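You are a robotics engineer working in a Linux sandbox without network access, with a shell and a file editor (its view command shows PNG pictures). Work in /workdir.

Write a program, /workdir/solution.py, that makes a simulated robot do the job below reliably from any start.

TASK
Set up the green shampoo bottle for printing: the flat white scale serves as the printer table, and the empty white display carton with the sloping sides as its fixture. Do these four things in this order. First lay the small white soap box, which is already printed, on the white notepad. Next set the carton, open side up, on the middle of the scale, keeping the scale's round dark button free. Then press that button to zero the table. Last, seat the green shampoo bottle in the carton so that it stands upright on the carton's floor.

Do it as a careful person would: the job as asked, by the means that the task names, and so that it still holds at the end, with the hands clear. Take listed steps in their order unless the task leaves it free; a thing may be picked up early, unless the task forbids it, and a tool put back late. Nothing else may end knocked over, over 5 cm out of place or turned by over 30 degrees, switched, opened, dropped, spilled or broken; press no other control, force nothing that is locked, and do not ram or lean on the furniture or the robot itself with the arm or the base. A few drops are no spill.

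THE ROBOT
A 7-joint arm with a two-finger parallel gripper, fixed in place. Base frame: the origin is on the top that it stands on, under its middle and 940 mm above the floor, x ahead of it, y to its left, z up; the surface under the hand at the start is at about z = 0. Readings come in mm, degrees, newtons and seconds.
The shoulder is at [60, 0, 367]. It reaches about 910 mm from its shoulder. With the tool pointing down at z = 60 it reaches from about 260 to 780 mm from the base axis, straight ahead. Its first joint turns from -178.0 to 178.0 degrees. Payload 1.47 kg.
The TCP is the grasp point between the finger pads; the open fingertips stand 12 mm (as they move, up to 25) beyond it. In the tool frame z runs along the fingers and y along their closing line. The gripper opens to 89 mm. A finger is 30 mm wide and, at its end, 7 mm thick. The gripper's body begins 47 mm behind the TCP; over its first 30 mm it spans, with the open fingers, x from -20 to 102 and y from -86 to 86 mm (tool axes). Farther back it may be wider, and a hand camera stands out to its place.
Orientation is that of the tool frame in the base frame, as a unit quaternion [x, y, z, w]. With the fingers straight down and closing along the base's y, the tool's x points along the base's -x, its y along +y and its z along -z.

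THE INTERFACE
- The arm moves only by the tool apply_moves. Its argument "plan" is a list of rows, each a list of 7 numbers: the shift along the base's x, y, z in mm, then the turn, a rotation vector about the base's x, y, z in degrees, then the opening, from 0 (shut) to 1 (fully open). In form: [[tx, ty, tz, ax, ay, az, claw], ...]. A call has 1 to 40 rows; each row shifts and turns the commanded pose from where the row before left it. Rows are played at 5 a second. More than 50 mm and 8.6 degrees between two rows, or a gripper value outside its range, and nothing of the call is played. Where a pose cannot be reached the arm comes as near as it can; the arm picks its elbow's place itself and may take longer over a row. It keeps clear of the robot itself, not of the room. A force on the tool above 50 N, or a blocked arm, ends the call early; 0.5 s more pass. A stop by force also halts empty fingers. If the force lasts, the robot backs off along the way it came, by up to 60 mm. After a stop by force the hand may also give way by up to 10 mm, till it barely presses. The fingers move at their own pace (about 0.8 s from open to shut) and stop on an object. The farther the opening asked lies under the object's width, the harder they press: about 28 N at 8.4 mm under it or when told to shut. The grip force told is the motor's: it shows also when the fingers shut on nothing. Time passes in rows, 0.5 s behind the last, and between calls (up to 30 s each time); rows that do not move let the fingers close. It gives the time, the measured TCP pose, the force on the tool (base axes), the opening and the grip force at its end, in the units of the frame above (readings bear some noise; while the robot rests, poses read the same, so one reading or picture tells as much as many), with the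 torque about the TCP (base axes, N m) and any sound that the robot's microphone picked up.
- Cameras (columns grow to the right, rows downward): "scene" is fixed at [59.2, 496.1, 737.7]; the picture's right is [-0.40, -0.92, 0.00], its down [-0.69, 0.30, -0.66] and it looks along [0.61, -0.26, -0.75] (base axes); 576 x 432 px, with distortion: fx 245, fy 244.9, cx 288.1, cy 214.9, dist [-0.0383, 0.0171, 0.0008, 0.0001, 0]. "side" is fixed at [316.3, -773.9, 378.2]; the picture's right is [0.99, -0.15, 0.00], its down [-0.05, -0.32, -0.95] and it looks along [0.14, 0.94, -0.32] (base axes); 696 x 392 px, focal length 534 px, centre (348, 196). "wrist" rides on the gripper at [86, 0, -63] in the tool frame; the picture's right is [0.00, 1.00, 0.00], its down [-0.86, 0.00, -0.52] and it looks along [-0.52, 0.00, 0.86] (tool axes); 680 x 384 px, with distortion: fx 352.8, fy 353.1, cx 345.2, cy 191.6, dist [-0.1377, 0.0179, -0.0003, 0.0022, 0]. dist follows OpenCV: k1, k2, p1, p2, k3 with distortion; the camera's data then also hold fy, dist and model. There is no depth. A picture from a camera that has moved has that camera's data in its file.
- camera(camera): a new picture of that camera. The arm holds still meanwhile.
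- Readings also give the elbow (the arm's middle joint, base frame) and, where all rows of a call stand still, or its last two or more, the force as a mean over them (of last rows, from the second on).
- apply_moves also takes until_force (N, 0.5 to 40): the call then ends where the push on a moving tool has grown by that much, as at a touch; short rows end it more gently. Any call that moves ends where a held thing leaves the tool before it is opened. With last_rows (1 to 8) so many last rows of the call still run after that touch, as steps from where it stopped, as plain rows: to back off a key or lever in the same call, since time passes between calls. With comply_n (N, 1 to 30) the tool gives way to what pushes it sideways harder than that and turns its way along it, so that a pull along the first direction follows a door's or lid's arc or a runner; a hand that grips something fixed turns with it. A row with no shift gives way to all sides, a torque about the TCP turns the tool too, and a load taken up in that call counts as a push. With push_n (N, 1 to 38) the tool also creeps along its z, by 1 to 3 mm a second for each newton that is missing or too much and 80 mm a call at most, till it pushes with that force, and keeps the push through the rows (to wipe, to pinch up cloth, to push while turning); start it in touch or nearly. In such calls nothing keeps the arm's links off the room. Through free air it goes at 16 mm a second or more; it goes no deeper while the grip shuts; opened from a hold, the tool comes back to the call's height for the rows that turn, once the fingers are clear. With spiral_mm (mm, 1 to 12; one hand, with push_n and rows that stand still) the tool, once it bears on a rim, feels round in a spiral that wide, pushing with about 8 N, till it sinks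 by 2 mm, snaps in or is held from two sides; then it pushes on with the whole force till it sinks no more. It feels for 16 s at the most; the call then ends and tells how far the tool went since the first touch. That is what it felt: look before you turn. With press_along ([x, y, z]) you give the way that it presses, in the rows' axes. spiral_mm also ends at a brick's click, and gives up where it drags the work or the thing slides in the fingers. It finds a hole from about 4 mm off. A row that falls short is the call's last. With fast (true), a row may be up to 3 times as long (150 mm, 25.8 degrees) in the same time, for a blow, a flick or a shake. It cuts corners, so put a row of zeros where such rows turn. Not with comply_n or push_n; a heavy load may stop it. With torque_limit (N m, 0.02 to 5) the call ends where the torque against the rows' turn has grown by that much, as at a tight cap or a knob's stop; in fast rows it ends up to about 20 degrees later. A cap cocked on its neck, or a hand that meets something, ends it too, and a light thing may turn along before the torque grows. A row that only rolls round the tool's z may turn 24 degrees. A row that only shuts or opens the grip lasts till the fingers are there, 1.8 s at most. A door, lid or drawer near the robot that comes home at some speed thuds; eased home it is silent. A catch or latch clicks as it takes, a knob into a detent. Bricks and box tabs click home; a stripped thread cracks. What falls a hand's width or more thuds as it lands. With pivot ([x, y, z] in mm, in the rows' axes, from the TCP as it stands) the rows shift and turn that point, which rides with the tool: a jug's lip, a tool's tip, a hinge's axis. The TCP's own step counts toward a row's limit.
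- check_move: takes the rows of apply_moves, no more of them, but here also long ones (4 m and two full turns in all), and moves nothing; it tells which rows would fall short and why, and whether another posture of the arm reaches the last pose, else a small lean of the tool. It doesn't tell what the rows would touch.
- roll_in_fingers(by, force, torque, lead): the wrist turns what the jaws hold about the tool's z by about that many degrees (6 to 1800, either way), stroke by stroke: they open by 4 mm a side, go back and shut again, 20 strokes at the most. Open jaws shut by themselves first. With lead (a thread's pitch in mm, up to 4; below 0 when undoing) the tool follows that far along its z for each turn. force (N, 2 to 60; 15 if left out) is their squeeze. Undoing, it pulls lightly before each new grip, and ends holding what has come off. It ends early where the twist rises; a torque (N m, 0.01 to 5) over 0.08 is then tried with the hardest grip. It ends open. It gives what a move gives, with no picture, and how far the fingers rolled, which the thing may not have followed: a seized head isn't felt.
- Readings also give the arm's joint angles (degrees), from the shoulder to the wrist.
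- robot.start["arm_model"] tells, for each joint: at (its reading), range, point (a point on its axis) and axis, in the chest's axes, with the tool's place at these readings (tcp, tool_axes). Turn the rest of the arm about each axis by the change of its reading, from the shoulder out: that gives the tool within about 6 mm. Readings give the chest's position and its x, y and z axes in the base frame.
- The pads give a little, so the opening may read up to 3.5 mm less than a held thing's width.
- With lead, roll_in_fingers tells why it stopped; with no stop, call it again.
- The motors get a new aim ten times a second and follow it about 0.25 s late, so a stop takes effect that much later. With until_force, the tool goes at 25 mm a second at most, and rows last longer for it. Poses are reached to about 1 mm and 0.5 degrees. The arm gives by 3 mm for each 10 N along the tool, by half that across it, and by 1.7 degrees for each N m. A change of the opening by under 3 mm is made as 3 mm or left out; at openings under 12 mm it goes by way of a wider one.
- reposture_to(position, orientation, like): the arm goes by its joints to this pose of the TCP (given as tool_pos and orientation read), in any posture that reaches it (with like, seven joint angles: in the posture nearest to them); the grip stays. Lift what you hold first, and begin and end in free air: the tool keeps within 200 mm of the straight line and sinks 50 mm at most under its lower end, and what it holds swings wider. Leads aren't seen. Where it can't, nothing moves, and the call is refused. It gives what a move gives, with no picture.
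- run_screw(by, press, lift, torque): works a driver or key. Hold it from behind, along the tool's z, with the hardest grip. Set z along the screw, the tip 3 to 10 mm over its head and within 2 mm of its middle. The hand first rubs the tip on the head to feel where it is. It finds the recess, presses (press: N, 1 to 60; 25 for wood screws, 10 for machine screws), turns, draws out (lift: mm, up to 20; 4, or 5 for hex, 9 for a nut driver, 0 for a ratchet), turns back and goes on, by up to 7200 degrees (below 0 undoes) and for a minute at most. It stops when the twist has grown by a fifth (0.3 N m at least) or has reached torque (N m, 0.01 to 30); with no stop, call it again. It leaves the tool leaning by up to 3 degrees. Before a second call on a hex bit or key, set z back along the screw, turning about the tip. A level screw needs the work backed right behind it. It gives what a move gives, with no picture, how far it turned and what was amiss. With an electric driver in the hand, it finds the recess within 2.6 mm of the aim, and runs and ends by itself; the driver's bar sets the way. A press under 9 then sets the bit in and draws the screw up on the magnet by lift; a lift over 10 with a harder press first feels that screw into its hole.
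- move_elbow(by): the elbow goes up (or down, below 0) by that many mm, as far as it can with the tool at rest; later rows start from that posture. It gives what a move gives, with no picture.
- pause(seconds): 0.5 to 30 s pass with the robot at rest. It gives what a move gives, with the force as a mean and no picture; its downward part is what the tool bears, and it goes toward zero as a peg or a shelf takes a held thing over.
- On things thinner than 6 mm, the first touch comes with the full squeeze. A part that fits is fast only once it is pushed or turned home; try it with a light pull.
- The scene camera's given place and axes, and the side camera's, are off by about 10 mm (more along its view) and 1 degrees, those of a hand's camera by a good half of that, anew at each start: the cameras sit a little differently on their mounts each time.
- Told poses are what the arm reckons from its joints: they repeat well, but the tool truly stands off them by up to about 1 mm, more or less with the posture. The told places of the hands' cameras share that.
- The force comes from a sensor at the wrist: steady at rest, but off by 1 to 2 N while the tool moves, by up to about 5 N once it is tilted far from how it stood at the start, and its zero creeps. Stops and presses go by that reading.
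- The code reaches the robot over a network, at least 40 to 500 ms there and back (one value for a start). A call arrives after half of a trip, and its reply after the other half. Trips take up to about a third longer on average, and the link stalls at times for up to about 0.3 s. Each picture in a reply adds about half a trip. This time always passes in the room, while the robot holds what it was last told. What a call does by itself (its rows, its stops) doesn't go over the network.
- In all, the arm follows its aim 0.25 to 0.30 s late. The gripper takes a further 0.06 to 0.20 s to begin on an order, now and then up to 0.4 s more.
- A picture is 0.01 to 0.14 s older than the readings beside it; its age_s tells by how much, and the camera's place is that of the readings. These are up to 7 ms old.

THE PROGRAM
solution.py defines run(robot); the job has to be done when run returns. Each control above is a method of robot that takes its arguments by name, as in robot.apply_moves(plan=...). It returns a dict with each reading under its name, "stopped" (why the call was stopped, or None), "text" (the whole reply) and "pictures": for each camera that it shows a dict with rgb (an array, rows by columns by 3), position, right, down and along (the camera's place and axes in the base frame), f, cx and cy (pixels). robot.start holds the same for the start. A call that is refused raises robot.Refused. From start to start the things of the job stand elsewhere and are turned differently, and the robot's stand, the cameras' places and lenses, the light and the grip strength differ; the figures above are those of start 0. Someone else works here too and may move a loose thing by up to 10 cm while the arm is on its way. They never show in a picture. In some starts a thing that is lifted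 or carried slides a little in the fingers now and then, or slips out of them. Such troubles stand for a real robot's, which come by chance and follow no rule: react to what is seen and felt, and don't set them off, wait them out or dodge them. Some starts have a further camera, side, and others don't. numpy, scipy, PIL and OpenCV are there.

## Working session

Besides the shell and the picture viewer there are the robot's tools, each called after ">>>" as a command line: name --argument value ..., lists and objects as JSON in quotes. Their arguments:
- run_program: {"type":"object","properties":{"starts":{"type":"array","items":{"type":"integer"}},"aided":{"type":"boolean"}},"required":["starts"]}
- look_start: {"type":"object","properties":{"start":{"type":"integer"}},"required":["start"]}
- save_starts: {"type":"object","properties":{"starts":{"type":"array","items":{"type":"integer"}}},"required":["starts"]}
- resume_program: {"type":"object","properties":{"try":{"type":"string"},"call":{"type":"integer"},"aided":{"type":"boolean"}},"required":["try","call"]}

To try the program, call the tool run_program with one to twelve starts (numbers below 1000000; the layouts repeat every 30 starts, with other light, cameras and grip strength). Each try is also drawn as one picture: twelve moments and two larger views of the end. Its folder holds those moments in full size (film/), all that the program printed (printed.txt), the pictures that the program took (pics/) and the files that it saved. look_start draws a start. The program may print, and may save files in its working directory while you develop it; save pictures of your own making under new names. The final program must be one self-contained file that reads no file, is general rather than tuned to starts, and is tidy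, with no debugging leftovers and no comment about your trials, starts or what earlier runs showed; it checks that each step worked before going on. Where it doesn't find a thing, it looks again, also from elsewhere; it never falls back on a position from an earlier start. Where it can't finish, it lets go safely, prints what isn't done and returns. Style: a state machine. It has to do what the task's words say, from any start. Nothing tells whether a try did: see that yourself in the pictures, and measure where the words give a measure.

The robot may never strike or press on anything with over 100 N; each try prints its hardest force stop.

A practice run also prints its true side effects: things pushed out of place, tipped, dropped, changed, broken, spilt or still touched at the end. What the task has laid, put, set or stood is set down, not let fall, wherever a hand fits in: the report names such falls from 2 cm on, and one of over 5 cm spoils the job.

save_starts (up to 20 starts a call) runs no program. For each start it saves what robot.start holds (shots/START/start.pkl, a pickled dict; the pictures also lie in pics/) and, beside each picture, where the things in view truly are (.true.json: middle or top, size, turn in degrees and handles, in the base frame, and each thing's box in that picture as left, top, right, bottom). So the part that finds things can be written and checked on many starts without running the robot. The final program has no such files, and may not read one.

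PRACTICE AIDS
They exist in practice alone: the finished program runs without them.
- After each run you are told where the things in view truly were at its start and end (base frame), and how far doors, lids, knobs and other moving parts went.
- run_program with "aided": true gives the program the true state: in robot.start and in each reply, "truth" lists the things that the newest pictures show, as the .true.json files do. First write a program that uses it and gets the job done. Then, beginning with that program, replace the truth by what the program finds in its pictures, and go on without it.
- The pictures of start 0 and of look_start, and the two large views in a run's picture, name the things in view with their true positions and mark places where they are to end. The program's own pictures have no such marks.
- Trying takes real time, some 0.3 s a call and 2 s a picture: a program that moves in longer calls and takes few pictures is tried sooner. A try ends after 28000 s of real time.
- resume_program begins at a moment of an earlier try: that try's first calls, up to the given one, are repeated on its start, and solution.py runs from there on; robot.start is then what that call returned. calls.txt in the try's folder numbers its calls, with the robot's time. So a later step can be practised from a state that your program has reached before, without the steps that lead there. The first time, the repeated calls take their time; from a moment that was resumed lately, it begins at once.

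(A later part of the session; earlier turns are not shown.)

```bash
cd /workdir && cat parts/4_vision.py
```

```text
# ---------------------------------------------------------------- seeing

def camera_pose(picture):
    pose = frame(picture["position"])
    axes = np.transpose([picture[axis] for axis in ("right", "down", "along")])
    pose[:3, :3] = Rotation.from_matrix(axes).as_matrix()
    return pose


def ramp(value, low, high):
    return np.clip((value - low) / (high - low), 0.0, 1.0)


def blurred(image, sigma):
    return cv2.GaussianBlur(image, (0, 0), sigma)


def gradients(image):
    return cv2.Sobel(image, -1, 1, 0), cv2.Sobel(image, -1, 0, 1)


class View:
    """One picture of the wrist camera, freed of its lens's distortion."""

    def __init__(self, picture, mount, tool, opening):
        self.told = camera_pose(picture)
        self.pose = self.told @ mount
        height, width = picture["rgb"].shape[:2]
        lens = np.array([(picture["f"], 0, picture["cx"]),
                         (0, picture.get("fy", picture["f"]), picture["cy"]), (0, 0, 1)])
        self.lens = lens + np.outer((0.1 * width, 0.1 * height, 0), (0, 0, 1))
        maps = cv2.initUndistortRectifyMap(lens, np.array(picture.get("dist", np.zeros(5)), float), None, self.lens,
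                                           (int(1.2 * width), int(1.2 * height)), cv2.CV_32FC1)
        self.rgb = cv2.remap(np.uint8(picture["rgb"]), *maps, cv2.INTER_LINEAR, borderMode=cv2.BORDER_REPLICATE)
        clear = cv2.remap(np.ones((height, width), np.uint8), *maps, cv2.INTER_NEAREST)
        for side in (-1, 1):
            finger = np.concatenate([lattice((-17, 17), side * (opening / 2 + np.array([-2, thickness])),
                                             [tip_length(opening) - back]) for back, thickness in ((-1, 9), (55, 14))])
            cv2.fillConvexPoly(clear, cv2.convexHull(self.project(transform(tool, finger)).astype(np.int32)), 0)
        self.clear = cv2.erode(clear, np.ones((7, 7), np.uint8), borderValue=0)
        self.images = {}

    @property
    def eye(self):
        return self.pose[:3, 3]

    def project(self, points):
        matrix = self.lens @ np.linalg.inv(self.pose)[:3]
        return cv2.perspectiveTransform(points.reshape(1, -1, 3), matrix).reshape(*points.shape[:-1], 2)

    @staticmethod
    def sample(image, pixels):
        """The image at pixels (rows, columns, 2); zero outside of it."""
        return np.float32(cv2.remap(image, np.float32(np.clip(pixels, -9, 9999)), None, cv2.INTER_LINEAR))

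    def shows(self, points):
        return (self.sample(self.clear, self.project(points)[None])[0] > 0) & (local(self.pose, points)[:, 2] > 30)

    def _edges(self, sigma):
        """Twice the angle of the edge through each pixel, as a vector of length 1 on a clear edge."""
        red, green, blue = cv2.split(blurred(np.float32(self.rgb), max(0.6 * sigma, 0.9)))
        xx = yy = xy = 0.0
        for channel in (red + green + blue, red - blue, 2 * green - red - blue):
            gx, gy = gradients(channel)
            grain = np.median((gx * gx + gy * gy)[::3, ::3][self.clear[::3, ::3] > 0]) + 0.1
            xx, yy, xy = xx + gx * gx / grain, yy + gy * gy / grain, xy + gx * gy / grain
        window = np.ones((2 * round(sigma) + 3,) * 2, np.uint8)
        strongest = cv2.dilate(xx + yy, window) + 12.0
        return 1.3 * blurred(np.dstack([yy - xx, -2 * xy]) * (self.clear / strongest)[..., None], 0.7 * sigma)

    def _tint(self, kind):
        """How plainly each pixel has the tint, from 0 to 1."""
        red, green, blue = cv2.split(np.log(blurred(np.float32(self.rgb), 1.2) + 8.0))
        clear, grey = self.clear > 0, (red + green + blue) / 3
        greenness, warmth = green - (red + blue) / 2, red - blue
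        greenness -= np.median(greenness[clear][::7])
        dark, light = map(float, np.percentile(grey[clear][::7], (10, 90)))
        warmth -= np.median(warmth[clear & (grey >= light)])
        tints = {"green": lambda: ramp(greenness, 0.04, 0.16),
                 "deep green": lambda: ramp(greenness, 0.15, 0.3) * ramp(warmth, -0.45, -0.25),
                 "olive": lambda: ramp(greenness, 0.06, 0.18) * ramp(warmth, -0.3, -0.12),
                 "red": lambda: ramp(warmth / 2 - greenness, 0.08, 0.35),
                 "blue": lambda: ramp(-warmth, 0.06, 0.18) * ramp(grey, dark + 0.3, dark + 0.6),
                 "dark": lambda: ramp(-grey, -dark - 1.0, -dark - 0.6),
                 "white": lambda: ramp(grey, dark + 0.4, dark + 0.8) * ramp(-np.abs(greenness), -0.12, -0.06)}
        return tints[kind]() * self.clear

    def image(self, kind, sigma):
        """The picture's evidence of one kind, in 255ths so that many can be kept."""
        if (kind, sigma) not in self.images:
            if kind == "edge":
                self.images[kind, sigma] = np.int16(255 * self._edges(sigma))
            elif sigma:
                self.images[kind, sigma] = blurred(self.image(kind, 0), 0.5 * sigma)
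            else:
                self.images[kind, sigma] = np.uint8(255 * self._tint(kind))
        return self.images[kind, sigma]

    def response(self, kind, points, directions, blur, distance):
        """How well the picture agrees with each cue point; `blur` is the leeway in mm at `distance`."""
        sigma = 1.4 ** round(np.log(max(blur * self.lens[0, 0] / distance, 1.0)) / np.log(1.4))
        pixels = self.project(points)
        found = self.sample(self.image(kind, sigma), pixels) / 255
        if kind != "edge":
            return found
        along = self.project(points + np.asarray(directions, points.dtype)) - pixels
        x, y = along[..., 0], along[..., 1]
        return (found[..., 0] * (x * x - y * y) + found[..., 1] * 2 * x * y) / (x * x + y * y + 1e-9)


class Match:
    """Rates poses of a shape near `pose` by the cues that the views should show of it."""

    def __init__(self, shape, pose, views, screens):
        self.parts, self.seen = [], 0.0         # seen: for each cue, how many full views of it there are
        for view in views:
            eye = local(pose, view.eye)
            cues = shape.form(pose).cues(eye)
            own = np.concatenate([cue.points[:, :3] for cue in cues])
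            points = transform(pose, own)
            visible = view.shows(points)
            if visible.any():
                visible &= ~shape.hidden(eye, own) & ~hidden_by(screens, view.eye, points)
            masks = np.split(visible, np.cumsum([len(cue.points) for cue in cues])[:-1])
            self.seen = self.seen + np.array([mask.mean() for mask in masks])
            self.parts += [(view, number, cue, cue.points[mask], np.linalg.norm(eye))
                           for number, (cue, mask) in enumerate(zip(cues, masks)) if mask.any()]
        weights = [cue.weight for cue in cues]
        self.cover = float(np.minimum(self.seen, 1.0) @ weights)
        self.full = max(float(np.minimum(self.seen / 0.3, 1.0) @ weights), 0.75)

    def __call__(self, poses, blur):
        total = np.zeros(len(poses))
        for view, number, cue, points, distance in self.parts:
            directions = points[:, 3:] @ poses[:, :3, :3].transpose(0, 2, 1) if cue.kind == "edge" else None
            found = view.response(cue.kind, transform(poses, points[:, :3]), directions, blur, distance)
            total += cue.weight * found.sum(axis=1) / len(cue.points) / max(self.seen[number], 0.3)
        return total / self.full


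# The ways in which a fit may move a thing: shifts along its own x, y, z and turns about them.
FLAT, LEVEL, LYING, LOOSE = (0, 1, 5), (0, 1, 2, 5), (1, 2, 3), (0, 1, 2, 3, 4)


def fit(shape, pose, views, screens, freedom=FLAT, blurs=(4.0, 2.0)):
    """The best matching pose near `pose`, and its match."""
    freedom = [axis for axis in freedom if axis < 5 or len(shape.yaws) > 1]
    moves = np.array([move for move in product((0, -1, 1), repeat=len(freedom)) if np.count_nonzero(move) <= 2])
    steps = np.zeros((len(moves), 6))
    steps[:, freedom] = moves
    middle, lever = frame((0, 0, shape.size[2] / 2)), np.linalg.norm(shape.size) / 2.5
    for blur in blurs:
        match = Match(shape, pose, views, screens)
        for length in (0.6 * blur, 0.25 * blur):
            nudges = np.tile(np.eye(4), (len(steps), 1, 1))
            nudges[:, :3, :3] = Rotation.from_rotvec(length * steps[:, 3:] / lever).as_matrix()
            nudges = middle @ shifted(nudges, length * steps[:, :3]) @ np.linalg.inv(middle)
            for _ in range(10):
                best = np.argmax(match(pose @ nudges, blur))
                if best == 0:
                    break
                pose = pose @ nudges[best]
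    return pose, float(Match(shape, pose, views, screens)(pose[None], 1.8)[0])


def search(shape, views, centre, reach, count=4, cell=4.0):
    """The likeliest poses of the shape on the level of `centre`, within `reach` (x, y) of it."""
    rim = int(max(np.hypot(*transform(posture, shape.corners()).T[:2]).max() for posture in shape.postures) / cell) + 2
    xs, ys = (cell * np.arange(-(span // cell) - rim, span // cell + rim + 1) for span in reach)
    plane = centre + np.stack(np.broadcast_arrays(xs[None, :], ys[:, None], 0.0), axis=-1)
    rows, columns = len(ys) - 2 * rim, len(xs) - 2 * rim

    @cache
    def evidence(kind, height):
        points = np.float32(plane + (0, 0, height))
        directions = [(1, 0, 0), (0.7, 0.7, 0)] if kind == "edge" else [None]
        total, number = np.zeros((len(directions), *plane.shape[:2])), 0.6
        for view in views:
            above = view.eye[2] - centre[2] - height
            if above > 40:
                total += [view.response(kind, points, way, cell, 1.15 * above) for way in directions]
                number = number + view.sample(view.clear, view.project(points))
        return (total / number).astype(np.float32)

    turns = [frame(yaw=yaw) @ posture for posture, yaw in product(shape.postures, shape.yaws)]
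    best, best_turn = np.full((rows, columns), -np.inf, np.float32), np.zeros((rows, columns), int)
    for number, turn in enumerate(turns):
        total = np.zeros_like(best)
        for cue in shape.cues(local(turn, (0, 0, 1000))):
            weights = np.ones((len(cue.points), 1))
            if cue.kind == "edge":
                along = cue.points[:, 3:] @ turn[:2, :3].T
                angles = np.radians(2 * bearing(along))
                weights = np.c_[np.cos(angles), np.sin(angles)] * np.linalg.norm(along, axis=1, keepdims=True)
            for (x, y, z), shares in zip(transform(turn, cue.points[:, :3]), cue.weight / len(cue.points) * weights):
                i, j = rim + round(y / cell), rim + round(x / cell)
                for share, layer in zip(shares, evidence(cue.kind, 8 * (z // 8) + 3)):
                    cv2.scaleAdd(layer[i:i + rows, j:j + columns], share, total, total)
        best_turn[total > best] = number
        best = np.maximum(best, total)
    peaks = np.argwhere(best == cv2.dilate(best, np.ones((7, 7), np.uint8)))
    peaks = peaks[np.argsort(-best[tuple(peaks.T)])[:count]]
    return [shifted(turns[best_turn[i, j]], plane[rim + i, rim + j]) for i, j in peaks]


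def find_panel(views, base, spots):
    """The counter's back panel behind the spots: a dark face over a foot line, a light wall above its top edge.

    Returns a pose with x into the panel, or None."""
    along = np.linspace(-700, 700, 36)

    def panels(headings, distances):
        poses = np.array([frame(base, heading) @ frame((distance, 0, 0))
                          for heading, distance in product(headings, distances)])
        return poses[transform(np.linalg.inv(poses), spots)[..., 0].max(axis=1) < -10]

    def line(poses, kind, depth, height, blur=7.0):
        """How many points of a level line show the cue, and how many are in view."""
        points = np.float32(transform(poses, lattice([depth], along, [height])))
        found = seen = 0.0
        for view in views:
            shown = view.sample(view.clear, view.project(points)) * (local(view.pose, points)[..., 2] > 0)
            distance = max(view.eye[2] - height, 100.0) + 100.0
            found = found + (shown * view.response(kind, points, poses[:, None, :3, 1], blur, distance)).sum(axis=1)
            seen = seen + shown.sum(axis=1)
        return np.maximum(found, 0.0), seen

    poses = panels(np.arange(-120, 121, 1.5), np.arange(300, 950, 8))
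    top = line(poses, "edge", 0, PANEL_HEIGHT)[0] + line(poses, "edge", 20, PANEL_HEIGHT)[0]
    rating = np.sqrt(line(poses, "edge", 0, 0)[0] * top / 2)
    for kind, depth, height in (("dark", 0, 100), ("dark", 0, PANEL_HEIGHT - 50), ("white", 40, PANEL_HEIGHT + 50)):
        found, seen = line(poses, kind, depth, height)
        rating *= found / (seen + 3.0)
    pose = poses[np.argmax(rating)]
    heading, distance = bearing(pose[:3, 0]), np.linalg.norm(pose[:3, 3] - base)
    poses = panels(heading + np.arange(-3, 3.1, 0.25), distance + np.arange(-32, 15, 2))
    return poses[np.argmax(line(poses, "edge", 0, 0, 2.5)[0])] if rating.max() > 3.0 else None


def calibrate(views, scale, mount):
    """The camera's true seat against its told one, from how the scale shows in each view.

    Returns that correction and the scale's pose, or None if too few views agree."""
    corners = lattice((-85, 85), (-110, 110), [18])

    def unpack(x):
        seat = frame(x[:3])
        seat[:3, :3] = Rotation.from_rotvec(x[3:6], degrees=True).as_matrix()
        return seat, frame((x[6], x[7], 0.0), x[8])

    x = np.r_[np.concatenate(step_between(np.eye(4), mount)), scale[:2, 3], bearing(scale[:3, 0])]
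    for reach in (24.0, 8.0, 0.0):
        sightings = []
        for view in views:
            if Match(SCALE, scale, [view], STAND).cover > 0.65:
                guess = search(SCALE, [view], scale[:3, 3], (reach, reach), count=1, cell=3.0)[0] if reach else scale
                pose, match = fit(SCALE, guess, [view], STAND, LEVEL, blurs=(3.0, 1.5, 0.8))
                if match > SCALE.convincing and apart(pose, scale)[1] < 8.0:
                    sightings.append((view, view.project(transform(pose, corners))))
        if len(sightings) < 2:
            return None

        def misfit(x):
            seat, pose = unpack(x)
            for view in views:
                view.pose = view.told @ seat
            gaps = [view.project(transform(pose, corners)) - pixels for view, pixels in sightings]
            return np.r_[np.ravel(gaps), x[:3] / 10.0, x[3:6] / 1.2]

        x = least_squares(misfit, x, loss="soft_l1", f_scale=0.7).x
        mount, scale = unpack(x)
    return mount, scale


def reads_zero(view, scale):
    """Whether the scale's display shows "0 g" in the view."""
    xs, ys = np.meshgrid(np.arange(-28, 28.1, 0.5), np.arange(-9, 9.6, 0.5))
    points = transform(scale, np.dstack([xs, ys, 0 * xs]) + SCALE.display)
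    ink = -view.sample(view.rgb, view.project(points)).mean(axis=2)
    zero = 4 * np.abs(np.hypot((xs + 9.7) / 3.9, (ys - 2.0) / 6.3) - 1)
    bowl = 4 * np.abs(np.hypot((xs - 8.3) / 3.8, (ys - 0.5) / 4.8) - 1)
    stem = np.hypot(xs - 12.3, np.maximum(np.abs(ys + 0.5) - 5.5, 0))
    tail = np.hypot(np.maximum(np.abs(xs - 8.5) - 2.5, 0), ys + 8)
    drawn = np.float32(np.exp(-(np.min([zero, bowl, stem, tail], axis=0) / 1.6) ** 2))
    ink, drawn = (image - blurred(image, 8) for image in (ink, drawn))
    return cv2.matchTemplate(ink, drawn[2:-2, 3:-3], cv2.TM_CCOEFF_NORMED).max() > 0.6


class Eyes:
    """Keeps the room up to date from the wrist camera's pictures."""

    AHEAD, ALL_ROUND = np.array([500.0, 0.0, 0.0]), (680.0, 880.0)      # a search of the whole counter
    NEARBY = (140.0, 140.0)
    ENOUGH_COVER = 0.45

    def __init__(self, mover, room, base):
        self.mover, self.room, self.base = mover, room, base
        self.mount = np.eye(4)

    def view(self):
        return View(self.mover.picture(), self.mount, self.mover.pose, self.mover.opening)

    def align(self, views, guess):
        """Find out how the camera sits, and with it where the scale is. Returns whether that worked."""
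        result = calibrate(views, guess, self.mount)
        if result:
            self.mount, self.room.poses[SCALE] = result
        for view in views:
            view.pose = view.told @ self.mount
        return result is not None

    def on_counter(self, pose):
        behind = self.room.panel is not None and local(self.room.panel, pose[:3, 3])[0] > 0
        return not behind and 150 < np.linalg.norm(pose[:3, 3] - self.base) < 1150

    def fitted(self, shape, views, guess):
        """The best resting pose near the guess and its match, which is 0 if too little of it is in view."""
        screens, results = self.room.screens(shape), []
        if shape.form(guess) is FALLEN_BOTTLE:
            guess, match = fit(shape, guess, views, screens, LOOSE if len(views) > 1 else LYING, (6.0, 3.0, 1.5))
            results.append((guess, match * (shape.form(guess) is FALLEN_BOTTLE)))
        if shape.form(guess) is shape:
            at_an_edge = sum(apart(self.room.settled(shape, guess), self.room.settled(shape, guess, 20.0))) > 1.0
            for slack in (0.0, 20.0)[:1 + at_an_edge]:
                pose, _ = fit(shape, self.room.settled(shape, guess, slack), views, screens)
                results.append(fit(shape, self.room.settled(shape, pose, slack), views, screens, blurs=(2.0, 1.2)))
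        pose, match = max(results, key=lambda pair: pair[1])
        return pose, match * (Match(shape, pose, views, screens).cover >= self.ENOUGH_COVER)

    def candidates(self, shape, views, centre=AHEAD, reach=ALL_ROUND):
        """Convincing poses of the thing within `reach` of `centre`, with their matches, the best first."""
        def sightings(form, centre):
            guesses = [guess for guess in search(form, views, centre, reach, count=12) if self.on_counter(guess)]
            found = [self.fitted(shape, views, guess) for guess in guesses[:3 if reach == self.NEARBY else 6]]
            return sorted((pair for pair in found if pair[1] >= form.convincing), key=lambda pair: -pair[1])

        found = sightings(shape, centre)
        if not found and shape is BOTTLE and len(views) > 1:
            found = sightings(FALLEN_BOTTLE, centre * (1, 1, 0))
        return found

    def find(self, shape, views):
        """Fix the thing's pose where it was or nearby. Returns whether it was found."""
        was = self.room[shape]
        pose, match = self.fitted(shape, views, was)
        for other, its_match in self.candidates(shape, views, was[:3, 3], self.NEARBY)[:1]:
            if its_match > match + (0.25 if match >= shape.form(pose).convincing else 0.08):
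                pose, match = other, its_match
        found = match >= 0.8 * shape.convincing
        if found:
            self.room.poses[shape] = pose
        return found

    def missing(self, shape, views):
        """Whether the views take in the thing's place and do not show it there."""
        pose = self.room[shape]
        views = [view for view in views if angle_between(view.eye - pose[:3, 3], UP) < 58]
        if not views:
            return False
        match = Match(shape, pose, views, self.room.screens(shape))
        return match.cover >= 0.6 and match(pose[None], 4.0)[0] < 0.5 * shape.convincing

    def unmoved(self, shape, view):
        """Whether the thing is still about where it was, as far as the view can tell."""
        was = self.room[shape]
        if not self.find(shape, [view]):
            return not self.missing(shape, [view])
        now, screens = self.room[shape], self.room.screens(shape)
        distance, angle = apart(was, now)
        if distance < 10.0 and angle < 8.0:
            self.room.poses[shape] = partway(was, now, 0.5)
            return True
        old, new = (Match(shape, pose, [view], screens)(pose[None], 3.0)[0] for pose in (was, now))
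        if new < old + 0.12:
            self.room.poses[shape] = was
        return self.room[shape] is was

    def shows_zero(self, view):
        return reads_zero(view, self.fitted(SCALE, [view], self.room[SCALE])[0])

    def glance(self, views, but):
        """Follow the other things in the views that have been moved."""
        for shape in list(self.room.poses):
            if shape is not but and self.missing(shape, views):
                self.find(shape, views)

    def take_stock(self, views):
        """Look over the whole counter for whatever is not yet known."""
        if SCALE not in self.room:
            guesses = search(SCALE, views, self.AHEAD, self.ALL_ROUND, cell=6.0)
            if not any(self.align(views, guess) for guess in guesses):
                return
        for shape in (SPRAYER, BOTTLE, CARTON, NOTEPAD, SOAP):
            if shape not in self.room:
                found = self.candidates(shape, views)
                if shape is SOAP:
                    found += self.candidates(shape, views, transform(self.room[SCALE], [SCALE.pan])[0], self.NEARBY)
                if found:
                    self.room.poses[shape] = max(found, key=lambda pair: pair[1])[0]
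        if self.room.panel is None:
            spots = [self.room[shape][:3, 3] for shape in (SCALE, CARTON, BOTTLE) if shape in self.room]
            self.room.panel = find_panel(views, self.base, spots)
```

```bash
cd /workdir && cat parts/6_job.py
```

```text
# ---------------------------------------------------------------- the job

STEPS = {SOAP: "lay the soap box on the notepad",
         CARTON: "set the carton on the middle of the scale",
         SCALE: "press the scale's button",
         BOTTLE: "seat the shampoo bottle in the carton"}
NEEDED = (SCALE, NOTEPAD, SOAP, CARTON, BOTTLE)
TRIES_PER_STEP = 9
MOST_SETBACKS = 30
DEEPEST_SAG = 36.0      # a thing that has sunk farther than this is out of the fingers

# Each sweep looks round from rings about the base: the hand's radius, height, tilt and bearings.
SWEEPS = (((425, 700, 44, (-68, -34, 0, 34, 68)), (400, 500, 19, (80, 40, 0, -40, -80))),
          ((425, 760, 52, (-72, -44, -15, 15, 44, 72)), (420, 560, 30, (76, 52, 18, -18, -52, -76))))


class State(Enum):
    SURVEY = auto()
    CHOOSE = auto()
    PLAN = auto()
    APPROACH = auto()
    GRASP = auto()
    CARRY = auto()
    SET_DOWN = auto()
    CHECK = auto()
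    ZERO = auto()
    REVIEW = auto()
    RECOVER = auto()
    RETIRE = auto()
    END = auto()


class Job:
    """The state machine. Each state is a method that returns the next state or raises a Setback."""

    def __init__(self, robot):
        self.mover, self.arm, self.room = Mover(robot), Arm(robot.start), Room()
        camera = np.linalg.inv(self.mover.pose) @ camera_pose(robot.start["pictures"]["wrist"])
        self.planner = Planner(self.arm, self.room, camera)
        self.eyes = Eyes(self.mover, self.room, self.arm.base)
        self.done, self.tries, self.setbacks = set(), Counter(), 0
        self.placed = set()         # the things that the hand has set down at their seats
        self.subject = None         # the thing that the step in hand is about
        self.transfer = None
        self.bottles_place = None   # where the bottle stood, and is parked if it is in the way
        self.parking = False
        self.engaged = False        # whether the hand is down at the subject
        self.holding = False
        self.trail = []             # the way that the held thing came
        self.shunned = []           # grasps that came to nothing in this step

    def run(self):
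        state = State.SURVEY
        while state is not State.END:
            try:
                state = getattr(self, state.name.lower())()
            except Exception as setback:    # whatever went wrong, the hand has to let go safely
                print(f"{state.name}: {setback}")
                self.setbacks += 1
                state = State.RECOVER if self.setbacks < MOST_SETBACKS else State.RETIRE

    # ---- states

    def survey(self):
        """Look over the counter until everything is found."""
        for rings in SWEEPS:
            views = self.sweep(rings)
            self.eyes.take_stock(views)
            if all(shape in self.room for shape in (*NEEDED, SPRAYER)) and self.room.panel is not None:
                break
        lacking = [shape.name for shape in NEEDED if shape not in self.room]
        if lacking:
            raise Setback("not found: " + ", ".join(lacking))
        close = self.locate(SCALE)
        self.eyes.align(views + close, self.room[SCALE])
        return State.CHOOSE

    def choose(self):
        """Pick the first step that is not done."""
        if any(shape not in self.room for shape in NEEDED):
            self.tries[State.SURVEY] += 1
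            return State.SURVEY if self.tries[State.SURVEY] < 2 else State.RETIRE
        self.drop_undone()
        self.subject = next((shape for shape in STEPS if shape not in self.done), None)
        if self.subject is None:
            return State.REVIEW
        bottle_is_up = self.bottles_place is not None and self.room[BOTTLE][2, 3] > CARTON.floor / 2
        self.parking = bottle_is_up and self.subject in (CARTON, SCALE)
        if self.parking:
            self.subject = BOTTLE
        self.tries[self.subject] += 1
        if self.tries[self.subject] > TRIES_PER_STEP:
            return State.RETIRE
        return State.ZERO if self.subject is SCALE else State.PLAN

    def plan(self):
        """Look closely at the subject and at its support, and work out the transfer."""
        shape = self.subject
        self.locate(shape.support)
        self.locate(shape)
        if self.drop_undone():
            return State.CHOOSE
        if shape in self.placed and not self.parking and self.room.misfit(shape) <= 1.0:
            self.done.add(shape)
            return State.CHOOSE
        support, seats = self.destination(), shape.seats()
        if shape is CARTON:     # its low front is the bottle's way in
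            toward = unit(self.room[BOTTLE][:3, 3] - support[:3, 3])
            seats = [(seat, cost + 15.0 * (support @ seat)[:3, 1] @ toward) for seat, cost in seats]
        self.transfer = next(self.planner.transfers(shape, support, seats, self.mover.joints, self.shunned), None)
        if self.transfer is None:
            self.tries[shape] += 3
            raise Setback(f"no way to bring the {shape} to the {shape.support}")
        return State.APPROACH

    def approach(self):
        """Bring the open fingers round the subject, making sure on the way that it is still there."""
        near, hover = self.transfer.way_out
        self.shunned.append(self.at_subject())
        if not self.travel(hover, self.transfer.grasp.opening):
            raise Setback(f"no clear way to the {self.subject}")
        self.confirm(self.subject)
        self.engaged = True
        self.mover.go([near], mm=25)
        self.confirm(self.subject)
        self.mover.go([self.at_subject()], mm=8, until_force=8)
        return State.GRASP

    def grasp(self):
        """Close the fingers; their opening tells whether they hold it."""
        self.mover.set_grip(0.0)
        if not self.grips():
            raise Setback(f"the fingers did not close on the {self.subject}")
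        if self.subject is BOTTLE and self.bottles_place is None:
            self.bottles_place = self.room[BOTTLE]
        self.placed.discard(self.subject)
        self.holding, self.trail = True, [self.mover.aim]
        return State.CARRY

    def carry(self):
        """Take it low over the counter to above its seat."""
        shape, mover = self.subject, self.mover
        ways = self.planner.carry_ways(shape, self.transfer.grasp, mover.aim, mover.joints, self.at_seat())
        way = next(filter(mover.allows, ways), None)
        if way is None:
            raise Setback(f"no way to carry the {shape}")
        self.trail += way
        mover.go(way[:1], mm=12)
        mover.go(way, mm=20, degrees=5)
        self.check_grip()
        self.confirm(shape.support)
        return State.SET_DOWN

    def set_down(self):
        """Lower it by feel, let go and draw back."""
        height = self.lower(self.at_seat())
        self.check_grip()
        if height > DEEPEST_SAG:
            raise Setback(f"something is under the {self.subject}")
        self.release()
        self.placed.add(self.subject)
        self.withdraw()
        return State.CHECK

    def check(self):
        """See whether it sits as it should."""
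        shape = self.subject
        views = self.locate(shape)
        self.eyes.find(shape.support, views)
        if not self.parking:
            if self.room.misfit(shape) > 1.0:
                raise Setback(f"the {shape} does not sit well on the {shape.support}")
            self.done.add(shape)
        self.shunned.clear()
        return State.CHOOSE

    def zero(self):
        """Press the scale's button and read the display."""
        mover = self.mover
        if self.tries[SCALE] > 1:
            self.locate(SCALE)
        touch, way = next(self.planner.presses(mover.joints), (None, None))
        if touch is None or not self.travel(way[-1], 0.0):
            raise Setback("no clear way to the scale's button")
        in_scale = np.linalg.inv(self.room[SCALE]) @ touch
        self.confirm(SCALE)
        touch = self.room[SCALE] @ in_scale
        self.engaged = True
        mover.go([way[0], shifted(touch, (0, 0, 8))], mm=15)
        mover.follow([shifted(touch, (0, 0, -9))], mm=1.2, until_force=min(6 + 3 * self.tries[SCALE], 18))
        mover.go([shifted(touch, (0, 0, 8)), *way], mm=15)
        self.engaged = False
        if not self.shows_zero():
            raise Setback("the scale does not show zero")
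        self.done.add(SCALE)
        return State.CHOOSE

    def review(self):
        """See whether every step still holds."""
        for shape in (SOAP, CARTON):
            views = self.locate(shape)
            self.eyes.find(shape.support, views)
        self.eyes.find(BOTTLE, views)
        return State.CHOOSE if self.drop_undone() else State.RETIRE

    def recover(self):
        """Free the hand, so that the step can begin anew."""
        self.let_go()
        return State.CHOOSE

    def retire(self):
        """Take the hand well clear, and tell how the job stands."""
        try:
            self.let_go()
            self.travel(self.arm.outlook(400, 460, 10, bearing(self.mover.aim[:3, 3] - self.arm.base)))
        except Exception as setback:
            print(f"{State.RETIRE.name}: {setback}")
        undone = [words for shape, words in STEPS.items() if shape not in self.done]
        print("Not done: " + "; ".join(undone) + "." if undone else "Done.")
        return State.END

    # ---- what holds

    def drop_undone(self):
        """Take back the steps that no longer hold, and tell if there were any. A carton set anew is zeroed anew."""
        undone = {shape for shape in self.done if shape.support and self.room.misfit(shape) > 1.7}
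        self.done -= undone | ({SCALE, BOTTLE} if CARTON in undone else set())
        return bool(undone)

    def grips(self):
        width = self.transfer.grasp.width
        return max(width - 5.0, 0.4 * width) < self.mover.opening < width + 5.0

    def check_grip(self):
        self.note_load()
        if not self.grips():
            raise Setback(f"the {self.subject} has slipped out")

    def shows_zero(self):
        display, views = transform(self.room[SCALE], [SCALE.display])[0], [self.eyes.view()]
        while not self.eyes.shows_zero(views[-1]):
            if len(views) == 3:
                return False
            views.append(self.look(SCALE, display, 250, views))
        return True

    # ---- looking

    def sweep(self, rings):
        mover = self.mover
        if mover.aim[2, 3] < 420:
            raised = shifted(mover.aim, (0, 0, min(430 - mover.aim[2, 3], 200)))
            mover.follow([raised, self.planner.drawn_in(raised, 520)])
        side, views = np.copysign(1, -bearing(mover.aim[:3, 3] - self.arm.base)), []
        for radius, height, tilt, bearings in rings:
            for heading in side * np.array(bearings):
                if self.travel(self.arm.outlook(radius, height, tilt, heading)):
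                    views.append(self.eyes.view())
        if not views:
            raise Setback("no place from which to look round")
        return views

    def look(self, shape, target, distance, earlier=()):
        """A view of a point of the thing, from elsewhere than the earlier views."""
        eyes, slant = [view.eye for view in earlier], 30.0 if shape is BOTTLE or earlier else 15.0
        for pose in self.planner.viewpoints(self.mover.joints, target, distance, shape, eyes, slant):
            if self.travel(pose):
                return self.eyes.view()
        raise Setback(f"no place from which to see the {shape}")

    def inspect(self, shape):
        """Fix the thing's pose from two close views, trying further ones if need be. Returns them, or None."""
        views = []
        for distance in (330, 330, 420, 420):
            aimed = shape.middle(self.room[shape])
            views.append(self.look(shape, aimed, distance, views))
            found = self.eyes.find(shape, views[-2:])
            if found and len(views) > 1 and np.linalg.norm(shape.middle(self.room[shape]) - aimed) < 25:
                self.eyes.glance(views[-2:], but=shape)
                return views[-2:]
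        return None

    def locate(self, shape):
        """Inspect the thing where it was last seen; if it is not there, search the whole counter."""
        views, last_seen = self.inspect(shape), self.room[shape]
        for rings in SWEEPS:
            for pose, _ in [] if views else self.eyes.candidates(shape, self.sweep(rings))[:2]:
                self.room.poses[shape] = pose
                views = self.inspect(shape)
                if views:
                    break
        if not views:
            self.room.poses[shape] = last_seen
            self.tries[self.subject] += 3
            raise Setback(f"the {shape} is not to be found")
        return views

    def confirm(self, shape):
        if not self.eyes.unmoved(shape, self.eyes.view()):
            raise Setback(f"the {shape} has been moved")

    # ---- moving

    def at_subject(self):
        return self.room[self.subject] @ self.transfer.grasp.pose

    def destination(self):
        """The frame in which the subject's seats lie."""
        if self.parking:
            return shifted(self.bottles_place, (0, 0, -CARTON.floor))
        return self.room[self.subject.support]

    def at_seat(self):
        return self.destination() @ self.transfer.seat @ self.transfer.grasp.pose

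    def note_load(self):
        self.room.poses[self.subject] = self.mover.pose @ np.linalg.inv(self.transfer.grasp.pose)

    def travel(self, goal, opening=FULL_OPENING):
        """Go to the goal through free air and mend the arm's posture there. Returns whether there was a way."""
        mover = self.mover
        way = self.planner.free_way(mover.aim, mover.joints, goal, max(opening, mover.opening))
        if way is None or not mover.allows(way):
            return False
        mover.grip = opening
        mover.go(way)
        (planned,), _ = self.arm.posture(goal[None])
        if np.abs(planned - mover.joints).max() > 25:
            if self.planner.swing_is_clear(mover.joints, planned, opening):
                mover.take_posture(planned)
            else:
                mover.raise_elbow()
        return True

    def lower(self, end):
        """Lower the held thing until it is felt to stand. Returns how far above `end` the tool then is."""
        mover, touch = self.mover, self.subject.touch
        mover.follow([shifted(end, (0, 0, 12))], mm=5, until_force=touch)
        for _ in range(4):      # an early touch counts only once it is felt again
            before = mover.pose[2, 3]
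            if not self.grips():
                break
            mover.follow([shifted(end, (0, 0, -24))], mm=2, until_force=touch)
            if mover.pose[2, 3] < end[2, 3] + 4.0 or mover.pose[2, 3] > before - 2.0:
                break
        return mover.pose[2, 3] - end[2, 3]

    def release(self):
        self.note_load()
        if not self.room.fallen(self.subject):
            self.room.poses[self.subject] = self.room.settled(self.subject, self.room[self.subject])
        if self.grips():
            self.mover.set_grip(self.transfer.grasp.release)
        self.holding = False

    def withdraw(self):
        mover, shape = self.mover, self.subject
        way = self.planner.way_out(mover.aim, mover.joints, mover.opening, shape, shape.middle(self.room[shape]))
        clear = backed_off(mover.aim)
        mover.follow(way or [clear, self.planner.drawn_in(clear, clear[2, 3] + 50)], mm=20)
        self.engaged = False

    def let_go(self):
        """Put a held thing back where it came from, and take the hand away."""
        mover = self.mover
        if self.holding and self.grips():
            reached = int(np.argmin([sum(apart(pose, mover.aim)) for pose in self.trail]))
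            if reached:
                mover.follow(self.trail[reached:0:-1], mm=20, degrees=5)
            self.lower(shifted(mover.aim, (0, 0, self.trail[0][2, 3] - mover.aim[2, 3])))
        if self.holding:
            self.release()
        elif self.engaged and self.subject is not SCALE and mover.grip == 0.0:
            mover.set_grip(self.transfer.grasp.opening)
        if self.engaged:
            self.withdraw()


def run(robot):
    Job(robot).run()
```

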